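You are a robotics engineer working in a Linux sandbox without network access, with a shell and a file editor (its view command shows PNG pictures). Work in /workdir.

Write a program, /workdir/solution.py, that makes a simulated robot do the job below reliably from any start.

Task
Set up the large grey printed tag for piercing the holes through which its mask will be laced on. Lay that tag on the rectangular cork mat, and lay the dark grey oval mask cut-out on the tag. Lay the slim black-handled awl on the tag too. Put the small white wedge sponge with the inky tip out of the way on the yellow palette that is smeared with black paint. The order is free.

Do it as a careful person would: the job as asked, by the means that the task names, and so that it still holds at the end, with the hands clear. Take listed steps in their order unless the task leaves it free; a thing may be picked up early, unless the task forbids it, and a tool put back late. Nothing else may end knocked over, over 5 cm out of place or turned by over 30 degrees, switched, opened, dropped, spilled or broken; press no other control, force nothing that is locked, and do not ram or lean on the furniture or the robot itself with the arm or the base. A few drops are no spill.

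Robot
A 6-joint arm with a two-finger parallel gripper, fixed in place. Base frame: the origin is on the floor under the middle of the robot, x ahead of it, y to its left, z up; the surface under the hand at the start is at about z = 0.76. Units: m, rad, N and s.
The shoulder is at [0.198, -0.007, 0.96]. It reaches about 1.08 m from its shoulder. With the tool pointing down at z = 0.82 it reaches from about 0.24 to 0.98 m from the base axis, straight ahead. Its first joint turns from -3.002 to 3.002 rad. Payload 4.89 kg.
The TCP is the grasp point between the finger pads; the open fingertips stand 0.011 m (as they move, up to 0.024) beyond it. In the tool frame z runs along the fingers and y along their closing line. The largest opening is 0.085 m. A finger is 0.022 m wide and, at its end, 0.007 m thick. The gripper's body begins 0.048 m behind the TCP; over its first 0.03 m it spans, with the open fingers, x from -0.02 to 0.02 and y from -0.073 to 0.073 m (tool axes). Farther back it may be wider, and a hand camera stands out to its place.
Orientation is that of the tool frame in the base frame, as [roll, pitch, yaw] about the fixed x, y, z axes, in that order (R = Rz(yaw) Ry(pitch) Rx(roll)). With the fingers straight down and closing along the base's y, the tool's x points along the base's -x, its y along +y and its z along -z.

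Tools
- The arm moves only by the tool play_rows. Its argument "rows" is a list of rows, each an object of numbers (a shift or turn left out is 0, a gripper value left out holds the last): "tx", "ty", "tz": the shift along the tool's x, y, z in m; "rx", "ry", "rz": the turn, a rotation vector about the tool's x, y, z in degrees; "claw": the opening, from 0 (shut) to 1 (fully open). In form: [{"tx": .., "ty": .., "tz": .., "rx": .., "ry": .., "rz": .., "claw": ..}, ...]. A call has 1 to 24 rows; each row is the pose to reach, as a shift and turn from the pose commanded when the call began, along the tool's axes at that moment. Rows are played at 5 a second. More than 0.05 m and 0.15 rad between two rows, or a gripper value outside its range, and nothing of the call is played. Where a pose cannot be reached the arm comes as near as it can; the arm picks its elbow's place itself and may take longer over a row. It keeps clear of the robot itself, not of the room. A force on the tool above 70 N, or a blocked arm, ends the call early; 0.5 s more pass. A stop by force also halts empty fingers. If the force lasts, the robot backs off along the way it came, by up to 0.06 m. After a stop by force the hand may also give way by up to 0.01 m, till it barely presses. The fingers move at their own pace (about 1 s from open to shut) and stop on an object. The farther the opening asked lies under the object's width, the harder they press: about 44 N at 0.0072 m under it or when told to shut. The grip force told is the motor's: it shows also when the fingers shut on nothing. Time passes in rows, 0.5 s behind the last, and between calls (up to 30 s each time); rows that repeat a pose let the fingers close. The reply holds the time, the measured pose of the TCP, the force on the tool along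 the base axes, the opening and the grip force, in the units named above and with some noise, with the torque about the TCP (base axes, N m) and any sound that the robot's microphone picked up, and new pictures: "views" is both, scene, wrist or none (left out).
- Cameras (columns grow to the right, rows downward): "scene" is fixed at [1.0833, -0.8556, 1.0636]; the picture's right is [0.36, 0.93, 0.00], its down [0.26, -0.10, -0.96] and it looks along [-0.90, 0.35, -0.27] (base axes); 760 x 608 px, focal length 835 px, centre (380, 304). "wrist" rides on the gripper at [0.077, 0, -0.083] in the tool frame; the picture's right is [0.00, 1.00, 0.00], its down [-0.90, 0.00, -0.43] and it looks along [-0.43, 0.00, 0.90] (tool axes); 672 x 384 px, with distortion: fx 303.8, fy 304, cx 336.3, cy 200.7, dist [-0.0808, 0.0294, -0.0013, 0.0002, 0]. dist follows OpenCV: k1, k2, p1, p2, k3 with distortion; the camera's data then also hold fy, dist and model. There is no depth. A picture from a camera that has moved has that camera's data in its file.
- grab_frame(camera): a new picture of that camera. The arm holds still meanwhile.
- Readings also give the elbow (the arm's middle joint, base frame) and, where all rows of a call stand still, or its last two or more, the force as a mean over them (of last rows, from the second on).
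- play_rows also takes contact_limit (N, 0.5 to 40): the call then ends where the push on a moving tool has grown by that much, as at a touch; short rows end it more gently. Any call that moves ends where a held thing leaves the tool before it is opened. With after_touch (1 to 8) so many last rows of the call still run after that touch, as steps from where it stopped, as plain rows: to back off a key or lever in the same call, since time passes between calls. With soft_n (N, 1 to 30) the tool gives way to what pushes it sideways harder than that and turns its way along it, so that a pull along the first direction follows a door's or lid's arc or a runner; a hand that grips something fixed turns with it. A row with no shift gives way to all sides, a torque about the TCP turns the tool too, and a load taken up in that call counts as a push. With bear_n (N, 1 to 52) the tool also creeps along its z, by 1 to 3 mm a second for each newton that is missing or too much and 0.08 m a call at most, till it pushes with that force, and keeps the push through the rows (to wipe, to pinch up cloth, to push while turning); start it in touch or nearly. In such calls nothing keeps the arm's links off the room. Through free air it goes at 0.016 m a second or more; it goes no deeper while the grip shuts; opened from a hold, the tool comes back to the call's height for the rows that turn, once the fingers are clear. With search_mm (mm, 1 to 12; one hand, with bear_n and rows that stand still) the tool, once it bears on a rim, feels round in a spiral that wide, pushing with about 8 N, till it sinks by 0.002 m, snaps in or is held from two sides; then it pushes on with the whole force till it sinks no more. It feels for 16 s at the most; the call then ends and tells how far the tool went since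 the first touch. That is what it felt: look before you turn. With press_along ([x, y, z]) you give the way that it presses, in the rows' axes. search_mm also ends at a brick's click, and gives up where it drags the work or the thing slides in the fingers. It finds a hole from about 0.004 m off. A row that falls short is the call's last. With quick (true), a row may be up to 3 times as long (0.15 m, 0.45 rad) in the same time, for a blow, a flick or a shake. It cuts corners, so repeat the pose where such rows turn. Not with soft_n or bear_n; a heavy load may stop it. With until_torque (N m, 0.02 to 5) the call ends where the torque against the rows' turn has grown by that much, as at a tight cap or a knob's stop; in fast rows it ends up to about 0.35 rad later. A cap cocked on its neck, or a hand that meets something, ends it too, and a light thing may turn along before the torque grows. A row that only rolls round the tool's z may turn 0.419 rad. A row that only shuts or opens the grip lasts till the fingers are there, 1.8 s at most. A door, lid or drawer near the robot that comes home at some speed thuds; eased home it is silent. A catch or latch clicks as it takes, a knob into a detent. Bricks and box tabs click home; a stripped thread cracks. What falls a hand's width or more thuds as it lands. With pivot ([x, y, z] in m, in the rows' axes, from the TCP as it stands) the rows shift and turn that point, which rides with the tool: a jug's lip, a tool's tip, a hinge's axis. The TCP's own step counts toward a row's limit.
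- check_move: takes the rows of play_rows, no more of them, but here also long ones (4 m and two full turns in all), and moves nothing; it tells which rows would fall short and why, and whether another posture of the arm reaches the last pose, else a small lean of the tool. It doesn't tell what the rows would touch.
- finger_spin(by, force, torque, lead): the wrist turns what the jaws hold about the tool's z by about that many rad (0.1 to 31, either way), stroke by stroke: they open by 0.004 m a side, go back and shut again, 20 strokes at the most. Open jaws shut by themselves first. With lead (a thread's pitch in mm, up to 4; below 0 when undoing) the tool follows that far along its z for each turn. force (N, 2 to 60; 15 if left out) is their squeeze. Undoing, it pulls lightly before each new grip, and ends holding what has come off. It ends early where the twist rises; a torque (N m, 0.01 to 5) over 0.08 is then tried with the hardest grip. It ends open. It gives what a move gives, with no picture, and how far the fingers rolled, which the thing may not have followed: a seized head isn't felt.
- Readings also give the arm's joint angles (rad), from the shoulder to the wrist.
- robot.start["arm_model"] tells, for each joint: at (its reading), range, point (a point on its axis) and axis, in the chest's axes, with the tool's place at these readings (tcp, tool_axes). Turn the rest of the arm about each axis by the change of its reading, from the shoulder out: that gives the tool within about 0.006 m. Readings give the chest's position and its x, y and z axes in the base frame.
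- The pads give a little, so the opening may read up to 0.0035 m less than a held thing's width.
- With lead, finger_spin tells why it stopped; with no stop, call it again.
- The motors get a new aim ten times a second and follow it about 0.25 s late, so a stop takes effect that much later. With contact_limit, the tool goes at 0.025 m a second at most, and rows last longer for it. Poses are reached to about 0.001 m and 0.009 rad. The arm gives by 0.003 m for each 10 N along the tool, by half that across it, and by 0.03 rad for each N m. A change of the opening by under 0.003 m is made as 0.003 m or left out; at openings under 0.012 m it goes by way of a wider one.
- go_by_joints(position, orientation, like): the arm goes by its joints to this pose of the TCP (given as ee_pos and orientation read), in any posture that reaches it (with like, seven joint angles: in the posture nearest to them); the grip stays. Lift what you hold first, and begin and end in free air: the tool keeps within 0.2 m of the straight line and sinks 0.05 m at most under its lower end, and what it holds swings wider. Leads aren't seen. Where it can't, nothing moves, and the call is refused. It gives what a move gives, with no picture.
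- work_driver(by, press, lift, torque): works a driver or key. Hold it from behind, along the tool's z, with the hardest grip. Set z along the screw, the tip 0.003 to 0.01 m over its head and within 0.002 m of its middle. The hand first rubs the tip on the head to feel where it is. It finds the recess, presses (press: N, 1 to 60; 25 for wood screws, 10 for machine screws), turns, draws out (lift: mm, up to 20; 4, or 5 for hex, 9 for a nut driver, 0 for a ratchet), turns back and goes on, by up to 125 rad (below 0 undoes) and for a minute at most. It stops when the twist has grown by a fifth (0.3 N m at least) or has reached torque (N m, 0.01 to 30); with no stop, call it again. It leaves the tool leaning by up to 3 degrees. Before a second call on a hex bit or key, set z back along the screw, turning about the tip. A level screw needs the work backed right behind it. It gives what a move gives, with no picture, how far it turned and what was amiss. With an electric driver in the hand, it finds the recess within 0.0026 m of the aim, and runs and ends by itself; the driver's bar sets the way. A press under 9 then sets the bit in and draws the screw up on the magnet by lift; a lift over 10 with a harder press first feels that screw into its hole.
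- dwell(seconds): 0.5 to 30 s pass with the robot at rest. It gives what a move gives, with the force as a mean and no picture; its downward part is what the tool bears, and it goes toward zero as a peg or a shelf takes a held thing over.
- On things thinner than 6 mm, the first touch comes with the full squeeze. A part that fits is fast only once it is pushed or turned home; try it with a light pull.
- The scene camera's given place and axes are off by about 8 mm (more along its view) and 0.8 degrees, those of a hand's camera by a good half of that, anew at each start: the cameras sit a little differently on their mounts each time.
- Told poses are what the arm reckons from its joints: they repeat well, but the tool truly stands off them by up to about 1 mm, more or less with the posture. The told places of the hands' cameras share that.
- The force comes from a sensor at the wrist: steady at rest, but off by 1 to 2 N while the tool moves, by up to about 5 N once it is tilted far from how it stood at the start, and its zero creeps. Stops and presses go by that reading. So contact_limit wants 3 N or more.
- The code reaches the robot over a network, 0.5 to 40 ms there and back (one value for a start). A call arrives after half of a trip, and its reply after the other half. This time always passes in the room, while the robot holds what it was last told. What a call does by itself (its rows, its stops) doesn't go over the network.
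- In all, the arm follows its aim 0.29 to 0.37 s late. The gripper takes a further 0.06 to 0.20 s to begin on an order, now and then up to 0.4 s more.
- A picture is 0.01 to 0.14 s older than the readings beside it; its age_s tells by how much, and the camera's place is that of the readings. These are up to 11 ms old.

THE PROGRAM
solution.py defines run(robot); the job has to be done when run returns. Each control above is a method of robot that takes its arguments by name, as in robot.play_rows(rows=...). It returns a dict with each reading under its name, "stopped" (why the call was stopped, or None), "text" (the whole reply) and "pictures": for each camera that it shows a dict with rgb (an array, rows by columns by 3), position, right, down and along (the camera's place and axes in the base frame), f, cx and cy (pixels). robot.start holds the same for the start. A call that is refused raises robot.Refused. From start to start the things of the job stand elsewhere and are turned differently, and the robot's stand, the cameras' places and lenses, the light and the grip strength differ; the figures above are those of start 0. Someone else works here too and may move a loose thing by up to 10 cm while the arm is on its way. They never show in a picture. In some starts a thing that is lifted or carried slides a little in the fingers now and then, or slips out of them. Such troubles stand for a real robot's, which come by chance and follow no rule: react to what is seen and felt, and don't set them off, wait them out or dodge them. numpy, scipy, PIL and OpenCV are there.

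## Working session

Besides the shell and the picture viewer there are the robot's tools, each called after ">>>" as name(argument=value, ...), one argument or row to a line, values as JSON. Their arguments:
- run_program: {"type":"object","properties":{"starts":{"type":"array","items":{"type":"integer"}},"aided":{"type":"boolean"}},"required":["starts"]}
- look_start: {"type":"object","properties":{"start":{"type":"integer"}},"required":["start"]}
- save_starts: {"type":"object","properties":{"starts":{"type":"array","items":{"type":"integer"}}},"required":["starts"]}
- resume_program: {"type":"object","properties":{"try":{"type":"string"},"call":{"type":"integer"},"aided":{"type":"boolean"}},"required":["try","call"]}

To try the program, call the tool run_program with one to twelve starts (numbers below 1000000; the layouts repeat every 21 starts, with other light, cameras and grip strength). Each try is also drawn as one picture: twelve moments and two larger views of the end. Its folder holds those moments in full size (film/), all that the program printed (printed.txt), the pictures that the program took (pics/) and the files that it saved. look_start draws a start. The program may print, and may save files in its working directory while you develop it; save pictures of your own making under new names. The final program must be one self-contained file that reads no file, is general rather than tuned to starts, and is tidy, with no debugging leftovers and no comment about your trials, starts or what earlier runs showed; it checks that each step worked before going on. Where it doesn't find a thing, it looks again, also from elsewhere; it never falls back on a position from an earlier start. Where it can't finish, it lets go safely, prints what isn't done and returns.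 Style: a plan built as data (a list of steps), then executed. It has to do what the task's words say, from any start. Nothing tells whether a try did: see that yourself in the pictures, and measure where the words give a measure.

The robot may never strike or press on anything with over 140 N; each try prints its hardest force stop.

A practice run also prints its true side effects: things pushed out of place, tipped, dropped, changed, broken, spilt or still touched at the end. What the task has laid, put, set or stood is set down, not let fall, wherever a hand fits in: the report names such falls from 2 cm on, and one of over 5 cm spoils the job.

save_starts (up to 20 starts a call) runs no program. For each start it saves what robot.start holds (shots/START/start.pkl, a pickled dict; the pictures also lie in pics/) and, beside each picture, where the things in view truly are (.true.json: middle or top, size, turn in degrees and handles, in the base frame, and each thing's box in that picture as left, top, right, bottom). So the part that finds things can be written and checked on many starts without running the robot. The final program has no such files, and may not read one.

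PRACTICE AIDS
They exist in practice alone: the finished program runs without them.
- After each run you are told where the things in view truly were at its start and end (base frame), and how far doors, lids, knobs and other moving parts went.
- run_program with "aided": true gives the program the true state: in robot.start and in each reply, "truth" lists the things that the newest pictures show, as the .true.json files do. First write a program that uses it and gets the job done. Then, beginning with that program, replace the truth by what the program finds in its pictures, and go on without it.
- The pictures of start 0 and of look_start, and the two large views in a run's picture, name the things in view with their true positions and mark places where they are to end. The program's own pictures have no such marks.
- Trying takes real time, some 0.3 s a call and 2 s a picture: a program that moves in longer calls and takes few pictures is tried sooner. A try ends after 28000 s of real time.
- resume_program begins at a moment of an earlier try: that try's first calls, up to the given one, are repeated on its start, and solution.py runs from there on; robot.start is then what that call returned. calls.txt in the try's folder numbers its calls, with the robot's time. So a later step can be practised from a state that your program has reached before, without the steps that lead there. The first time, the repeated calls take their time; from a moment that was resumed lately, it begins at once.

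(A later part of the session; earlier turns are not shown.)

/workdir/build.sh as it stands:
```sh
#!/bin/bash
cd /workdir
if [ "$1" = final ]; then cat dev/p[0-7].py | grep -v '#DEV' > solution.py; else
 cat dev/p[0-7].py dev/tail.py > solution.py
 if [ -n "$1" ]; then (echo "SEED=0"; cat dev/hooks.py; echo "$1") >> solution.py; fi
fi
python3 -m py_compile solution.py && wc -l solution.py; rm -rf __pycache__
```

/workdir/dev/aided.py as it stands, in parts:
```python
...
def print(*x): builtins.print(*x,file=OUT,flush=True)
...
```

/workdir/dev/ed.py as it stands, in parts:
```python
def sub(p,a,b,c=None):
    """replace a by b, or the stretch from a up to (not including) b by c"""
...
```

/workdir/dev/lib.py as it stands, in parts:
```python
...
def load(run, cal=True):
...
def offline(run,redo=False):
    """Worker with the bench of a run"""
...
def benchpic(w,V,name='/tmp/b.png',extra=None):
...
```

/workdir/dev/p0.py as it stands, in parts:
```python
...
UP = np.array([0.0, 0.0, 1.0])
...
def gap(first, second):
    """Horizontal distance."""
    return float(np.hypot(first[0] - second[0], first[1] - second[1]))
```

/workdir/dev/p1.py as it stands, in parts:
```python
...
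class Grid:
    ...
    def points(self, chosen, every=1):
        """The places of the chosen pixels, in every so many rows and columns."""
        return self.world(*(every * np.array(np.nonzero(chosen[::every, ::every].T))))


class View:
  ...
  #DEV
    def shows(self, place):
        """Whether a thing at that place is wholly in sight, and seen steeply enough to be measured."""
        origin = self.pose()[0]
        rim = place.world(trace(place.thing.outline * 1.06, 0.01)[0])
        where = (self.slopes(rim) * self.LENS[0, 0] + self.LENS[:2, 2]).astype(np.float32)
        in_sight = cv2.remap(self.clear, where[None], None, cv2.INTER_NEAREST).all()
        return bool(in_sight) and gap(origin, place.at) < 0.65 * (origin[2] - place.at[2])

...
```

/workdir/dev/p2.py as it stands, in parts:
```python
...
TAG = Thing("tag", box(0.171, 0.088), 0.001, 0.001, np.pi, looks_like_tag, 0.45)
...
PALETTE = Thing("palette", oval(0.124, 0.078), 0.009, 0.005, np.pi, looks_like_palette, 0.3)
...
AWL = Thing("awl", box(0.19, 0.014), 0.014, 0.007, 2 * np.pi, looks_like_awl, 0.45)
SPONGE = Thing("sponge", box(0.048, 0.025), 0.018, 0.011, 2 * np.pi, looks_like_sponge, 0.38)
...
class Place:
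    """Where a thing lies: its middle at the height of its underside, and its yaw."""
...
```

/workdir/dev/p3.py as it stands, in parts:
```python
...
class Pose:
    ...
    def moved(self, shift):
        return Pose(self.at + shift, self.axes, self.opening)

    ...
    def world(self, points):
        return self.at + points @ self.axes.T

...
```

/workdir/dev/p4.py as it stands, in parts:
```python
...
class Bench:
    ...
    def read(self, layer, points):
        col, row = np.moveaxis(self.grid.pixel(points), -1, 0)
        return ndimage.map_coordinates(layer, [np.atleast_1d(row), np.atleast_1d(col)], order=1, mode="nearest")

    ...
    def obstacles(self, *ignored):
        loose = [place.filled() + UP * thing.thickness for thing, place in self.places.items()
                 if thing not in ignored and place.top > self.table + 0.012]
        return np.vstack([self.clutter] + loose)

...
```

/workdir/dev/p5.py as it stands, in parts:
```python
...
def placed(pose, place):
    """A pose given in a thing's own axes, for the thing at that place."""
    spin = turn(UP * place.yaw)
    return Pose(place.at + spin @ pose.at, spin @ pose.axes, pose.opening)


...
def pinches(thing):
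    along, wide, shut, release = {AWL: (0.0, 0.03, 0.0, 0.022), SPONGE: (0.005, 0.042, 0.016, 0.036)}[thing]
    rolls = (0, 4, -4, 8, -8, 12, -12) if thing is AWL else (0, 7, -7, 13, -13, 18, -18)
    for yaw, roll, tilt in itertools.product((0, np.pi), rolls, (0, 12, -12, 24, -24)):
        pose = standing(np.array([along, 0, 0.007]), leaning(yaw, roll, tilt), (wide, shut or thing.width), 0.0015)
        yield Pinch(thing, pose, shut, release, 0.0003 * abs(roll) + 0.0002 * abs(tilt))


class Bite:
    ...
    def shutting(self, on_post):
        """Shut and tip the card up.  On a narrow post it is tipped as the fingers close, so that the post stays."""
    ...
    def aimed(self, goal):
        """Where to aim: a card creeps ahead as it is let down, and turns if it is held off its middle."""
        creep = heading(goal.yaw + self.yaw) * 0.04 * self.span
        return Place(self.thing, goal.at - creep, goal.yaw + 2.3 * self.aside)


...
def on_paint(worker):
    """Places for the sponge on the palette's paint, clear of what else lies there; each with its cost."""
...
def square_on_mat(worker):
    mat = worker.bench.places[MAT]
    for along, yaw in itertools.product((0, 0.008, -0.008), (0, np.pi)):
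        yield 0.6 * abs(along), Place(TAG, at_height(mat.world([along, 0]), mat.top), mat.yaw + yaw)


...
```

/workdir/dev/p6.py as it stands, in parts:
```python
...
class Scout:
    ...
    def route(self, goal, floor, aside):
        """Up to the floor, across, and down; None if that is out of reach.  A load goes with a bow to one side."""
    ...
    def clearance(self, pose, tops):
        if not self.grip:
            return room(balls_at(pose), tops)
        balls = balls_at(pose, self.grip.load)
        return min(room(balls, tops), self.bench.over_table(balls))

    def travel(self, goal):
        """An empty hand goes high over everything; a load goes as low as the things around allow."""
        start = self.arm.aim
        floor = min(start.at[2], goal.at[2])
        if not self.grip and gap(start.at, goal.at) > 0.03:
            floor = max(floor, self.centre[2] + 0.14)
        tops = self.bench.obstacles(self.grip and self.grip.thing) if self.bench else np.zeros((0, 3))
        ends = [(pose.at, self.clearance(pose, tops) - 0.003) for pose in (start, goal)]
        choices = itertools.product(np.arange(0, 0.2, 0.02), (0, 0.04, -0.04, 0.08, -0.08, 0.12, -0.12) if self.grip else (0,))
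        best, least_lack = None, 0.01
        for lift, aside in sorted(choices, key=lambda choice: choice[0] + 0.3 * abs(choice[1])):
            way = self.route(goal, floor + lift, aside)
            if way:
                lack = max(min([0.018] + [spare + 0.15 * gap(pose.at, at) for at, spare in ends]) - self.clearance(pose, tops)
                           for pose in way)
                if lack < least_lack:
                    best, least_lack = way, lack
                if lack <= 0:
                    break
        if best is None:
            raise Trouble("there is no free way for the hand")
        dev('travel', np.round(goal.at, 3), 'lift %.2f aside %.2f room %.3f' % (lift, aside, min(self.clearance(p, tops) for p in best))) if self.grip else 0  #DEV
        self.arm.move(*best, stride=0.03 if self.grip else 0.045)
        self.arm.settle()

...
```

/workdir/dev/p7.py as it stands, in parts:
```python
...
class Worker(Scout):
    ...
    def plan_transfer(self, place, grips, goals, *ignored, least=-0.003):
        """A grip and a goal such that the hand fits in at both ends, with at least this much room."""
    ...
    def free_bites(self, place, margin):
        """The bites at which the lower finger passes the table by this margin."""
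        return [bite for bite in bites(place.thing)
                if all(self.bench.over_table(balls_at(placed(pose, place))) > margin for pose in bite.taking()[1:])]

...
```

View /workdir/start0/pics/000_scene.png

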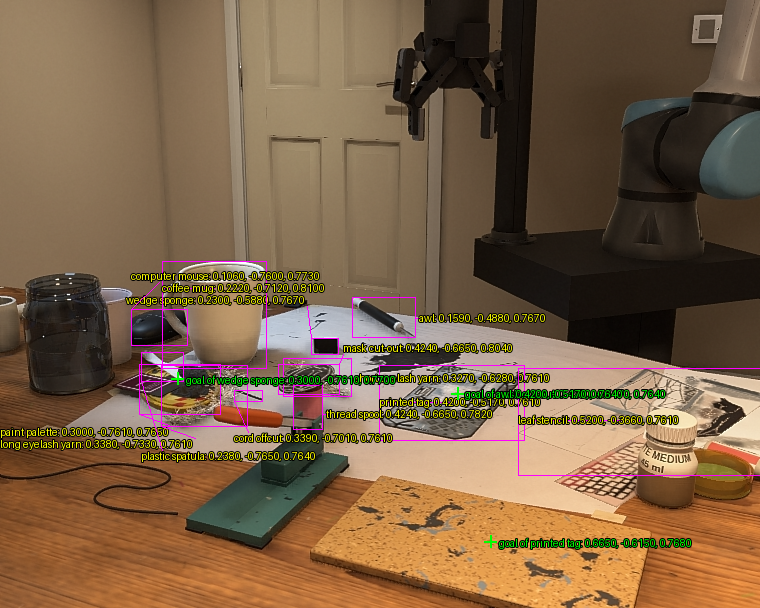

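```bash
cd /workdir; cat > /tmp/a.py <<'E'
exec(open('/workdir/dev/lib.py').read())
w,L,V=offline('031_start140')
b=w.bench
benchpic(w,V,'/tmp/b.png',extra=b.grid.points(b.litter>0.5,4))
print(open('/workdir/runs/031_start140/out.txt').read())
E
python3 /tmp/a.py
```

```text
  survey mat 0.93 [ 0.6641 -0.6148  0.7601] 45
  survey palette 0.53 [ 0.3033 -0.7588  0.7601] 180
  survey tag 0.87 [ 0.4193 -0.5168  0.7601] 133
  survey mask 0.86 [ 0.4243 -0.6651  0.8021] -45
  survey awl 0.84 [ 0.1833 -0.4732  0.7601] -109
  survey sponge 0.63 [ 0.2241 -0.5872  0.7601] -19
table 0.7601 [ 0.0032  0.002  -0.0005 -0.0033 -0.     -0.0065]
  survey mat 0.93 [ 0.6648 -0.6144  0.7601] 45 err 1mm
  survey palette 0.53 [ 0.3032 -0.7592  0.7601] 0 err 4mm
  survey tag 0.86 [ 0.4192 -0.5172  0.7601] 133 err 92mm
  survey mask 0.59 [ 0.4252 -0.6668  0.8021] -43 err 2mm
  survey awl 0.83 [ 0.1828 -0.4732  0.7601] -109 err 10mm
  survey sponge 0.63 [ 0.224  -0.5872  0.7601] -19 err 6mm
== lay the sponge on the palette  t=70.1
     [moved call 43] printed tag [ 0.42  -0.517  0.761] -> [ 0.337 -0.476  0.761] -136.0 0
  pic 18
  spot palette 0.74 [ 0.3012 -0.76    0.7601] 0 err 2mm
  pic 19
  spot sponge 0.77 [ 0.224  -0.5865  0.7601] -17 err 6mm
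plan sponge room 0.0137 cost 0.0048 grip cost 0.0048
  pic 20
confirm sponge 0.95
took sponge 0.0141 1.8
travel [ 0.305 -0.751  0.822] lift 0.10 aside 0.00 room 0.012
over sponge 0.0141 1.3
     [moved call 55] wedge sponge [ 0.23  -0.588  0.767] -> [ 0.293 -0.751  0.798] None None
  pic 21
confirm palette 0.86
touch dz 0.0001 [1.9, 0.4, 0.6]
     [moved call 62] wedge sponge [ 0.293 -0.751  0.798] -> [ 0.294 -0.751  0.775] None None
  pic 22
  spot palette 0.72 [ 0.3004 -0.76    0.7601] 0 err 1mm
  spot sponge 0.80 [ 0.3031 -0.7511  0.7691] -177 err 9mm
overhang sponge -0.0218
== lay the tag on the mat  t=145.0
  pic 23
  spot mat 0.85 [ 0.6656 -0.6152  0.7601] 45 err 1mm
  pic 24
  spot tag 0.86 [ 0.3372 -0.4752  0.7601] 135 err 1mm
  spot tag 0.86 [ 0.3372 -0.4752  0.7601] 135 err 1mm
slide cost 0.6 effort 0.6 to [ 0.25  -0.386] twist 0 stretches 1 F 3.5
  pic 25
  spot awl 0.70 [ 0.182  -0.4732  0.7601] -108 err 10mm
  spot awl 0.70 [ 0.1835 -0.4732  0.7601] -109 err 10mm
plan awl room 0.0140 cost 0.0027 grip cost 0.0000
  pic 26
confirm awl 0.84
took awl 0.0141 43.3
travel [ 0.152 -0.533  0.811] lift 0.00 aside 0.00 room 0.025
over awl 0.0141 43.8
touch dz 0.0011 [0.3, 0.4, 0.3]
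     [moved call 82] awl [ 0.18  -0.483  0.767] -> [ 0.153 -0.544  0.767] -108.0 27
  pic 27
  spot tag 0.86 [ 0.3372 -0.4752  0.7601] 135 err 1mm
slide cost 0.6 effort 0.6 to [ 0.25  -0.386] twist 0 stretches 1 F 3.5
  pic 28
  spot awl 0.67 [ 0.1558 -0.5355  0.7601] -109 err 9mm
  pic 29
confirm tag 0.97
   push F -0.2 z 0.7842
   push F 2.9 z 0.7840
   push F 5.9 z 0.7842
     [moved call 95] printed tag [ 0.337 -0.476  0.761] -> [ 0.249 -0.386  0.761] -136.0 0
  pic 30
  spot tag 0.83 [ 0.2494 -0.3858  0.7601] 135 err 0mm
plan tag room 0.0140 cost 0.0025 bite 225 -0.049 -1 lay -45
  pic 31
confirm tag 0.8
took tag 0.0011 36.2
travel [ 0.608 -0.622  0.857] lift 0.00 aside 0.00 room 0.025
over tag 0.0011 36.4
     [moved call 103] printed tag [ 0.249 -0.386  0.761] -> [ 0.67  -0.623  0.824] -51.0 42
  pic 32
confirm mat 0.85
touch dz 0.0001 [-1.4, -0.3, 1.8]
     [moved call 112] printed tag [ 0.67  -0.623  0.824] -> [ 0.667 -0.622  0.769] -45.0 0
  pic 33
  spot mat 0.87 [ 0.6648 -0.6152  0.7601] 45 err 0mm
  spot tag 0.77 [ 0.6676 -0.622   0.7681] 45 err 1mm
overhang tag -0.0055
== lay the mask on the tag  t=292.9
  spot tag 0.77 [ 0.6676 -0.622   0.7681] 45 err 1mm
  pic 34
  pic 35
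  spot mask 0.62 [ 0.4247 -0.667   0.8041] -43 err 2mm
plan mask room 0.0124 cost 0.0134 bite 317 0 1 lay -120
  pic 36
confirm mask 0.9
took mask 0.0008 36.7
travel [ 0.69  -0.607  0.85 ] lift 0.00 aside 0.04 room 0.020
over mask 0.0008 36.4
     [moved call 124] mask cut-out [ 0.424 -0.665  0.804] -> [ 0.674 -0.638  0.819] 149.0 42
  pic 37
confirm tag 0.87
touch dz 0.0002 [1.0, 0.0, 1.4]
     [moved call 131] mask cut-out [ 0.674 -0.638  0.819] -> [ 0.674 -0.638  0.77 ] 149.0 0
  pic 38
  spot tag 0.78 [ 0.6672 -0.622   0.7681] 45 err 0mm
  spot mask 0.50 [ 0.6733 -0.6391  0.7691] -124 err 1mm
overhang mask -0.0136
== lay the awl on the tag  t=342.2
  spot tag 0.78 [ 0.6672 -0.622   0.7681] 45 err 0mm
  pic 39
  spot awl 0.68 [ 0.1558 -0.5355  0.7601] -109 err 9mm
plan awl room 0.0140 cost 0.0052 grip cost 0.0000
  pic 40
confirm awl 0.89
took awl 0.0137 43.7
travel [ 0.647 -0.602  0.82 ] lift 0.00 aside 0.04 room 0.022
over awl 0.0137 43.7
     [moved call 144] awl [ 0.153 -0.544  0.767] -> [ 0.64  -0.609  0.798] -135.0 28
  pic 41
confirm tag 0.75
touch dz 0.0001 [0.5, 0.3, 0.0]
     [moved call 152] awl [ 0.64  -0.609  0.798] -> [ 0.64  -0.609  0.776] -135.0 27
  pic 42
  spot tag 0.78 [ 0.6664 -0.622   0.7681] 45 err 1mm
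  spot awl 0.60 [ 0.6475 -0.6022  0.7691] -135 err 10mm
overhang awl -0.0119
== lay the sponge on the palette  t=408.2
  pic 43
  spot palette 0.72 [ 0.3004 -0.76    0.7601] 0 err 1mm
  spot sponge 0.78 [ 0.3031 -0.7511  0.7691] -177 err 9mm
overhang sponge -0.0218
== lay the tag on the mat  t=425.0
  spot mat 0.81 [ 0.6648 -0.616   0.7601] 45 err 1mm
  spot tag 0.78 [ 0.6664 -0.622   0.7681] 45 err 1mm
overhang tag -0.007
== lay the mask on the tag  t=425.0
  spot tag 0.78 [ 0.6664 -0.622   0.7681] 45 err 1mm
  spot mask 0.49 [ 0.6741 -0.6367  0.7691] -121 err 1mm
overhang mask -0.0145
== lay the awl on the tag  t=425.0
  spot tag 0.78 [ 0.6664 -0.622   0.7681] 45 err 1mm
  spot awl 0.60 [ 0.6475 -0.6022  0.7691] -135 err 10mm
overhang awl -0.0119
```

View /tmp/b.png

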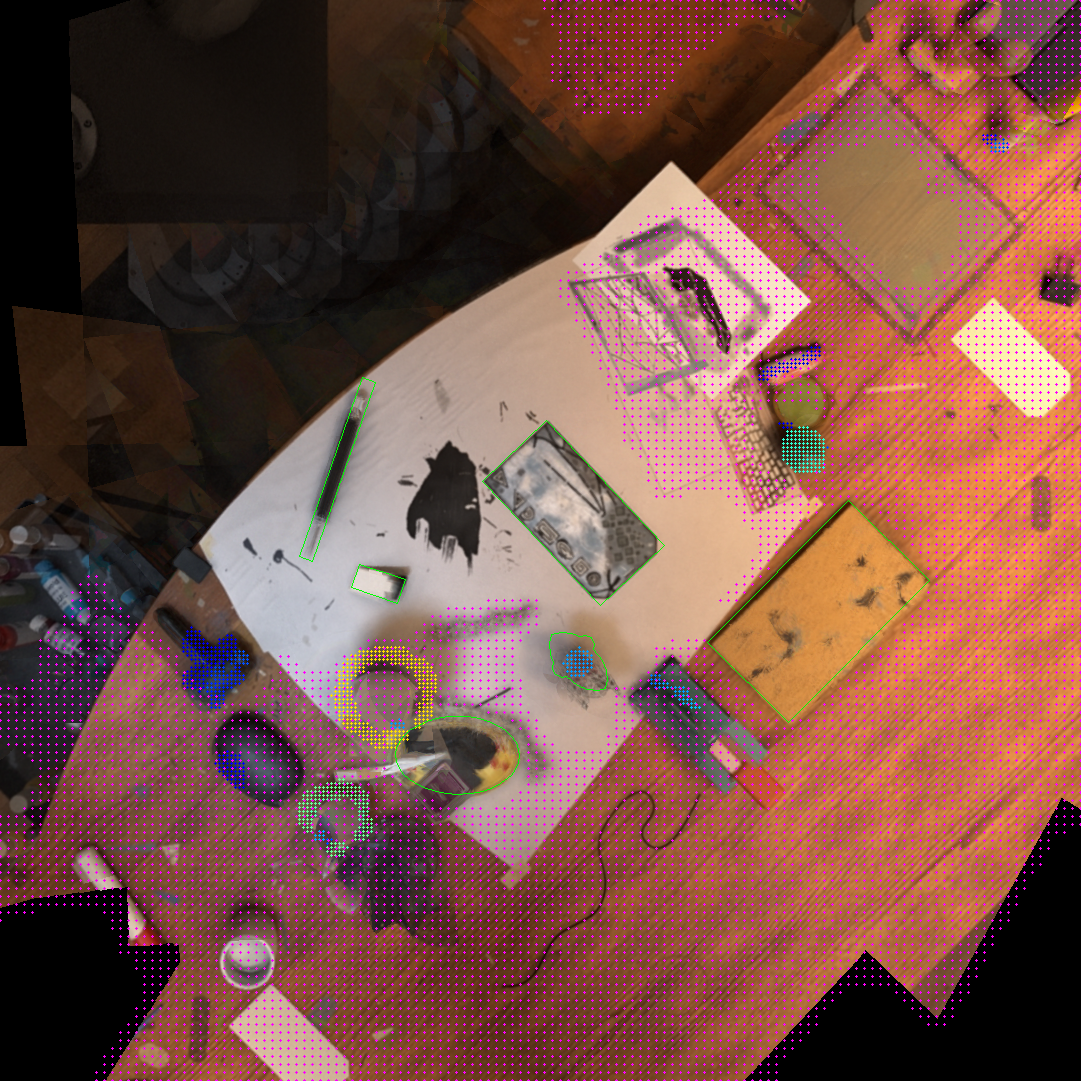

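```bash
cd /workdir; cat > /tmp/a.py <<'E'
exec(open('/workdir/dev/lib.py').read())
w,L,V=offline('031_start140')
b=w.bench
w.seen_in[PALETTE]=L[18]['view']
def table(w,goal):
    start=w.arm.aim; floor=min(start.at[2],goal.at[2]); tops=w.bench.obstacles(w.grip.thing)
    ends=[(p.at,w.clearance(p,tops)-0.003) for p in (start,goal)]
    for lift in np.arange(0,0.12,0.02):
        row=[]
        for aside in (-0.12,-0.08,-0.04,0,0.04,0.08,0.12,0.16):
            way=w.route(goal,floor+lift,aside)
            if not way: row.append('     --      '); continue
            lack=max(min([0.018]+[s+0.15*gap(p.at,at) for at,s in ends])-w.clearance(p,tops) for p in way)
            pts=np.vstack([p.world(w.grip.load[:,:3]) for p in way])
            row.append('%5.1f/%.2f/%.2f'%(1000*lack,b.read(b.litter,pts).mean(),(b.read(b.heights,pts)>0.013).mean()))
        print('%.2f'%lift,' '.join(row))
p=b.places[SPONGE]
grip,goal=w.plan_transfer(p,list(pinches(SPONGE)),on_paint(w))
w.grip=grip; w.arm.aim=placed(grip.carrying,p).moved(UP*0.028)
table(w,placed(grip.carrying,goal).moved(UP*0.025))
w.grip=None
b.places[AWL]=Place(AWL,np.array([0.155,-0.535,0.76]),np.radians(-109))
p=b.places[TAG]=Place(TAG,np.array([0.2494,-0.3858,0.7601]),np.radians(135))
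grip,goal=w.plan_transfer(p,w.free_bites(p,0.004),square_on_mat(w))
w.grip=grip; w.arm.aim=placed(grip.shutting(False)[-1],p).moved(UP*0.028)
g=placed(grip.carrying,grip.aimed(goal)).moved(UP*0.025)
table(w,g)
way=w.route(g,min(g.at[2],w.arm.aim.at[2]),0)
ex=np.vstack([p.world(grip.load[:45,:3]) for p in way[::3]])
benchpic(w,V,'/tmp/b.png',extra=ex)
im=cv2.imread('/tmp/b.png')[200:850,250:1000]; cv2.imwrite('/tmp/b.png',im)
E
python3 /tmp/a.py; grep -h -A4 "TEST drop" runs/036_start15[46]/out.txt | cut -c1-150
```

```text
0.00  33.8/0.54/0.05  34.6/0.48/0.38  33.9/0.46/0.12  34.1/0.43/0.26  30.9/0.48/0.00   7.5/0.52/0.00  13.6/0.39/0.00  26.4/0.10/0.00
0.02  30.9/0.54/0.05  31.2/0.48/0.38  31.4/0.46/0.12  30.4/0.43/0.26  22.5/0.48/0.00   4.4/0.52/0.00   4.9/0.39/0.00  15.6/0.10/0.00
0.04  26.7/0.54/0.05  26.9/0.48/0.38  26.9/0.46/0.12  26.9/0.43/0.26  17.1/0.48/0.00   4.4/0.52/0.00   1.8/0.39/0.00   0.2/0.10/0.00
0.06  26.7/0.54/0.05  26.8/0.48/0.38  26.9/0.46/0.12  26.8/0.43/0.26  17.1/0.48/0.00   4.4/0.52/0.00   1.8/0.39/0.00   0.2/0.10/0.00
0.08  15.5/0.54/0.05  17.0/0.48/0.38  16.9/0.46/0.12  16.8/0.43/0.26  10.4/0.48/0.00  -1.9/0.52/0.00  -3.0/0.39/0.00  -3.0/0.10/0.00
0.10  -3.0/0.54/0.05  -3.0/0.48/0.38  -3.0/0.46/0.12  -3.0/0.43/0.26  -3.0/0.48/0.00  -3.0/0.52/0.00  -3.0/0.39/0.00  -3.0/0.10/0.00
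0.00  19.7/0.09/0.00  19.4/0.03/0.00   4.2/0.03/0.00  -7.3/0.05/0.00   2.8/0.15/0.00  18.7/0.31/0.01  19.7/0.40/0.02  19.9/0.45/0.04
0.02  19.5/0.09/0.00  19.4/0.03/0.00   4.2/0.03/0.00 -13.7/0.05/0.00  -5.2/0.15/0.00  17.6/0.31/0.01  19.7/0.40/0.02  19.7/0.45/0.04
0.04   4.7/0.09/0.00   0.9/0.03/0.00  -5.1/0.03/0.00 -13.7/0.05/0.00 -13.7/0.15/0.00   3.9/0.31/0.01  19.0/0.40/0.02  19.6/0.45/0.04
0.06 -13.7/0.09/0.00 -13.7/0.03/0.00 -13.7/0.03/0.00 -13.7/0.05/0.00 -13.7/0.15/0.00 -10.9/0.31/0.01   3.3/0.40/0.02   2.9/0.45/0.04
0.08 -13.7/0.09/0.00 -13.7/0.03/0.00 -13.7/0.03/0.00 -13.7/0.05/0.00 -13.7/0.15/0.00 -13.7/0.31/0.01 -13.7/0.40/0.02 -13.7/0.45/0.04
0.10 -13.7/0.09/0.00 -13.7/0.03/0.00 -13.7/0.03/0.00 -13.7/0.05/0.00 -13.7/0.15/0.00 -13.7/0.31/0.01 -13.7/0.40/0.02 -13.7/0.45/0.04
TEST drop at 0.51
travel [ 0.308 -0.754  0.824] lift 0.10 aside 0.00 room 0.015
TROUBLE test: the held thing left the tool
travel [ 0.273 -0.809  0.943] lift 0.00 aside 0.00 room 0.026
     [moved call 57] wedge sponge [ 0.23  -0.588  0.767] -> [ 0.267 -0.677  0.867] None None
--
TEST drop at 0.77
travel [ 0.194 -0.573  0.811] lift 0.00 aside 0.00 room 0.025
TROUBLE test: the held thing left the tool
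     [moved call 392] awl [ 0.189 -0.462  0.767] -> [ 0.188 -0.556  0.767] -122.0 51
  pic 170
--
TEST drop at 0.70
travel [ 0.607 -0.622  0.858] lift 0.00 aside 0.00 room 0.025
TROUBLE test: the held thing left the tool
     [moved call 434] printed tag [ 0.28  -0.368  0.761] -> [ 0.551 -0.544  0.761] -72.0 0
  pic 179
--
TEST drop at 0.34
travel [ 0.411 -0.716  0.822] lift 0.02 aside 0.08 room 0.008
TROUBLE test: the held thing left the tool
travel [ 0.368 -0.765  0.943] lift 0.00 aside 0.08 room 0.034
     [moved call 58] wedge sponge [ 0.336 -0.553  0.767] -> [ 0.419 -0.573  0.768] None None
--
TEST drop at 0.89
travel [ 0.335 -0.488  0.811] lift 0.00 aside 0.00 room 0.025
TROUBLE test: the held thing left the tool
     [moved call 122] awl [ 0.361 -0.45   0.767] -> [ 0.33  -0.48   0.767] 113.0 42
  pic 35
--
TEST drop at 0.38
travel [ 0.713 -0.587  0.857] lift 0.00 aside 0.00 room 0.025
TROUBLE test: the held thing left the tool
     [moved call 151] printed tag [ 0.372 -0.342  0.761] -> [ 0.528 -0.437  0.761] -99.0 0
  pic 41
```

View /tmp/b.png

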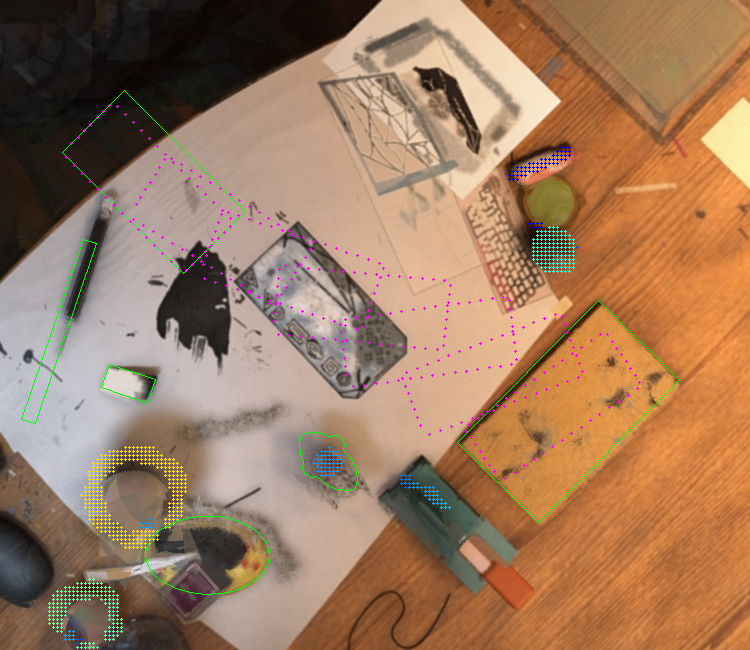

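```bash
cd /workdir; cp -r dev dev_bak_0730; cat dev/ed.py; cat > /tmp/e.py <<'E'
exec(open('/workdir/dev/ed.py').read())
sub('p6','''    def travel(self, goal):
        """An empty hand goes high over everything; a load goes as low as the things around allow."""''','''    def overflight(self, way):
        """The share of the way on which the load hangs over something that stands on the table."""
        points = np.vstack([pose.world(self.grip.load[:, :3]) for pose in way])
        return float(np.mean(self.bench.read(self.bench.heights, points) > 0.013))

    def travel(self, goal):
        """An empty hand goes high over everything; a load stays low, and goes round what stands in its way."""''')
sub('p6','''        choices = itertools.product(np.arange(0, 0.2, 0.02), (0, 0.04, -0.04, 0.08, -0.08, 0.12, -0.12) if self.grip else (0,))
        best, least_lack = None, 0.01
        for lift, aside in sorted(choices, key=lambda choice: choice[0] + 0.3 * abs(choice[1])):
            way = self.route(goal, floor + lift, aside)
            if way:
                lack = max(min([0.018] + [spare + 0.15 * gap(pose.at, at) for at, spare in ends]) - self.clearance(pose, tops)
                           for pose in way)
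                if lack < least_lack:
                    best, least_lack = way, lack
                if lack <= 0:
                    break
''','''        bows = (0, 0.04, -0.04, 0.08, -0.08, 0.12, -0.12) if self.grip else (0,)
        choices = [(lift + 0.3 * abs(bow), lift, bow) for lift in np.arange(0, 0.2, 0.02) for bow in bows]
        best, least_cost = None, np.inf
        for effort, lift, bow in sorted(choices):
            way = self.route(goal, floor + lift, bow) if effort < least_cost else None
            if way:
                wanted = [min([0.018] + [spare + 0.15 * gap(pose.at, at) for at, spare in ends]) for pose in way]
                lack = max(np.subtract(wanted, [self.clearance(pose, tops) for pose in way]).max(), 0)
                cost = effort + 25 * lack + (0.5 * self.overflight(way) if self.grip else 0)
                if lack < 0.01 and cost < least_cost:
                    best, least_cost = way, cost
                    chosen = lift, bow  #DEV
''')
sub('p6',"% (lift, aside, min(","% (*chosen, min(")
sub('p1','''  #DEV
    def shows''','''
    def shows''') if False else None
E
python3 /tmp/e.py; grep -n "def sample" -B3 -A6 dev/p1.py
```

```text
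def sub(p,a,b,c=None):
    """replace a by b, or the stretch from a up to (not including) b by c"""
    p='/workdir/dev/'+p; s=open(p).read()
    assert s.count(a)==1,(s.count(a),a)
    if c is None: s=s.replace(a,b)
    else:
        i=s.index(a); j=s.index(b,i) if b else len(s); s=s[:i]+c+s[j:]
    open(p,'w').write(s)
68-        rays = np.column_stack([slopes, np.ones(len(slopes))]) @ axes.T
69-        return origin + rays * ((z - origin[2]) / rays[:, 2:])
70-
71:    def sample(self, points):  #DEV
72-        where = (self.slopes(points) * self.LENS[0, 0] + self.LENS[:2, 2]).astype(np.float32)  #DEV
73-        rgb = cv2.remap(self.rgb, where, None, cv2.INTER_LINEAR, borderMode=cv2.BORDER_REPLICATE)  #DEV
74-        return rgb.astype(np.float32), cv2.remap(self.clear, where, None, cv2.INTER_NEAREST) > 0  #DEV
75-  #DEV
76-    def shows(self, place):
77-        """Whether a thing at that place is wholly in sight, and seen steeply enough to be measured."""Traceback (most recent call last):
  File "/tmp/e.py", line 2, in <module>
    sub('p6','''    def travel(self, goal):
    ~~~^^^^^^^^^^^^^^^^^^^^^^^^^^^^^^^^^^^^
            """An empty hand goes high over everything; a load goes as low as the things around allow."""''','''    def overflight(self, way):
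            ^^^^^^^^^^^^^^^^^^^^^^^^^^^^^^^^^^^^^^^^^^^^^^^^^^^^^^^^^^^^^^^^^^^^^^^^^^^^^^^^^^^^^^^^^^^^^^^^^^^^^^^^^^^^^^^^^^^^^^^^^^^^^^^^^^
    ...<4 lines>...
        def travel(self, goal):
        ^^^^^^^^^^^^^^^^^^^^^^^
            """An empty hand goes high over everything; a load stays low, and goes round what stands in its way."""''')
            ^^^^^^^^^^^^^^^^^^^^^^^^^^^^^^^^^^^^^^^^^^^^^^^^^^^^^^^^^^^^^^^^^^^^^^^^^^^^^^^^^^^^^^^^^^^^^^^^^^^^^^^^^^^
  File "<string>", line 3, in sub
FileNotFoundError: [Errno 2] No such file or directory: '/workdir/dev/p6'
```

```bash
cd /workdir; sed -i "s/sub('p6'/sub('p6.py'/; " /tmp/e.py; python3 /tmp/e.py; sed -i '71,75d' dev/p1.py; sed -n 66,74p dev/p1.py; ./build.sh final; awk 'length>120{print FILENAME":"FNR": "length": "$0}' dev/p[0-7].py | grep -v '#DEV'; python3 -m pyflakes solution.py 2>&1 | head; python3 - <<'E'
import ast,re
s=open('/workdir/solution.py').read()
t=ast.parse(s)
names=set()
for n in ast.walk(t):
    if isinstance(n,(ast.FunctionDef,ast.ClassDef)): names.add(n.name)
    if isinstance(n,ast.Name) and isinstance(n.ctx,ast.Store): names.add(n.id)
    if isinstance(n,ast.Attribute) and isinstance(n.ctx,ast.Store): names.add(n.attr)
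for n in sorted(names):
    if len(re.findall(r'\b'+n+r'\b',s))<2: print('once',n)
E
```

```text
        """Where the rays with these slopes meet the level z."""
        origin, axes = self.pose(mount)
        rays = np.column_stack([slopes, np.ones(len(slopes))]) @ axes.T
        return origin + rays * ((z - origin[2]) / rays[:, 2:])

    def shows(self, place):
        """Whether a thing at that place is wholly in sight, and seen steeply enough to be measured."""
        origin = self.pose()[0]
        rim = place.world(trace(place.thing.outline * 1.06, 0.01)[0])
1581 solution.py
dev/p1.py:44: 123:         lens = np.array([[picture["f"], 0, picture["cx"]], [0, picture.get("fy", picture["f"]), picture["cy"]], [0, 0, 1]])
dev/p1.py:87: 121:         return self.LENS @ axes.T @ np.column_stack([[grid.pitch, 0, 0], [0, -grid.pitch, 0], grid.world(0, 0) - origin])
dev/p2.py:99: 122:     return probe.framed(TAG.outline) * ramp(probe.area("grey", face), 0.2, 0.6) * ramp(probe.area("busy", face), 0.2, 0.5)
dev/p2.py:207: 126:         return gap(self.at, other.at) < distance and abs(wrap(self.yaw - other.yaw, np.pi)) * self.thing.radius < 2 * distance
dev/p2.py:212: 127:         return np.array([cv2.pointPolygonTest(contour, tuple(p), True) for p in self.own(np.atleast_2d(points)) * 1000]) / 1000
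dev/p3.py:26: 124:         return np.linalg.norm(self.at - other.at) < distance and np.linalg.norm(turn_between(self.axes, other.axes)) < angle
dev/p3.py:49: 123:     finger += [(0, half + 0.011, tip - 0.04, 0.014), (0, 0.6 * half + 0.03, tip - 0.065, 0.017), (0, 0.056, -0.068, 0.018)]
dev/p3.py:52: 121:     balls += [(0.08, 0, -0.094, 0.024), (0.05, 0, -0.108, 0.012), (-0.046, 0, -0.085, 0.019), (-0.046, 0, -0.103, 0.019)]
dev/p4.py:72: 131:         others = [self.places[thing].outline for thing in (MAT, PALETTE, TAG) if thing in self.places and thing is not place.thing]
dev/p4.py:89: 140:                 yield 1 + 5 * gap(point, place.at) + abs(twist), Place(place.thing, at_height(point, place.at[2]), place.yaw + twist), 0.006
dev/p4.py:112: 122:         fits += [find(thing, views, at_height(under.at, under.top), under.thing.radius) for under in self.supports(thing)]
dev/p4.py:114: 121:             fits += [find(thing, views, spot - UP * lower, 0.03) for spot in self.raised_spots() for lower in (0, 0.002)]
dev/p5.py:37: 128:         middle = Place(self.thing, UP * radius, 0).filled() * [1 - radius / self.thing.length, 1 - radius / self.thing.width, 1]
dev/p5.py:190: 124:     others = np.vstack([keep_clear] + [other.filled() for thing, other in bench.places.items() if thing is not place.thing])
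dev/p6.py:46: 123:         return way + [ends[1], goal] if not self.grip or all(chain.solve(pose) is not None for pose in way[2::3]) else None
dev/p6.py:98: 123:             angles = list(itertools.takewhile(lambda q: q is not None, (chain.solve(pose, JOINT_SPARE) for pose in poses)))
dev/p6.py:113: 123:         """Six camera poses on an arc around the robot, about the part of the table that the scene camera is trained on."""
dev/p6.py:145: 127:         bare = ndimage.distance_transform_edt(~bench.contours & (bench.litter == 0) & (bench.insets > 0.03)) * bench.grid.pitch
dev/p6.py:150: 121:             pose = self.choose((0.05 * gap(pose.at, self.centre), [pose.moved(UP * 0.04), pose], pose) for pose in poses)
dev/p6.py:191: 132:         slants = [0 * along] + [outward * a for a in (0.2, 0.4)] + [along * a + outward * b for a in (0.3, -0.3) for b in (0, 0.25)]
dev/p6.py:225: 121:         """A thing's place from a picture that shows all of it; looks from up to four sides.  None if it is not there."""
dev/p7.py:114: 123:             for flip, tilt in itertools.product((0, np.pi), (0, 12, -12, 24, -24)) if bench.inset(track).min() > 0 else []:
dev/p7.py:117: 122:                 options.append((cost + 0.0004 * abs(tilt) + 0.0001 * flip, [way[0].moved(UP * 0.06)] + way, (way, force)))
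dev/p7.py:132: 132:                 arm.move(pressed, pose.moved(UP * (pressed.at[2] - pose.at[2])), stride=0.005, swing=0.04, contact_limit=force + 14)
dev/p7.py:210: 125:                 first = standing(at_height(point, card.at[2]), leaning(direction + flip, 0, tilt), [0.012], self.bench.table)
python3.13: No module named pyflakes
once CAMERA_TILT
once __str__
```

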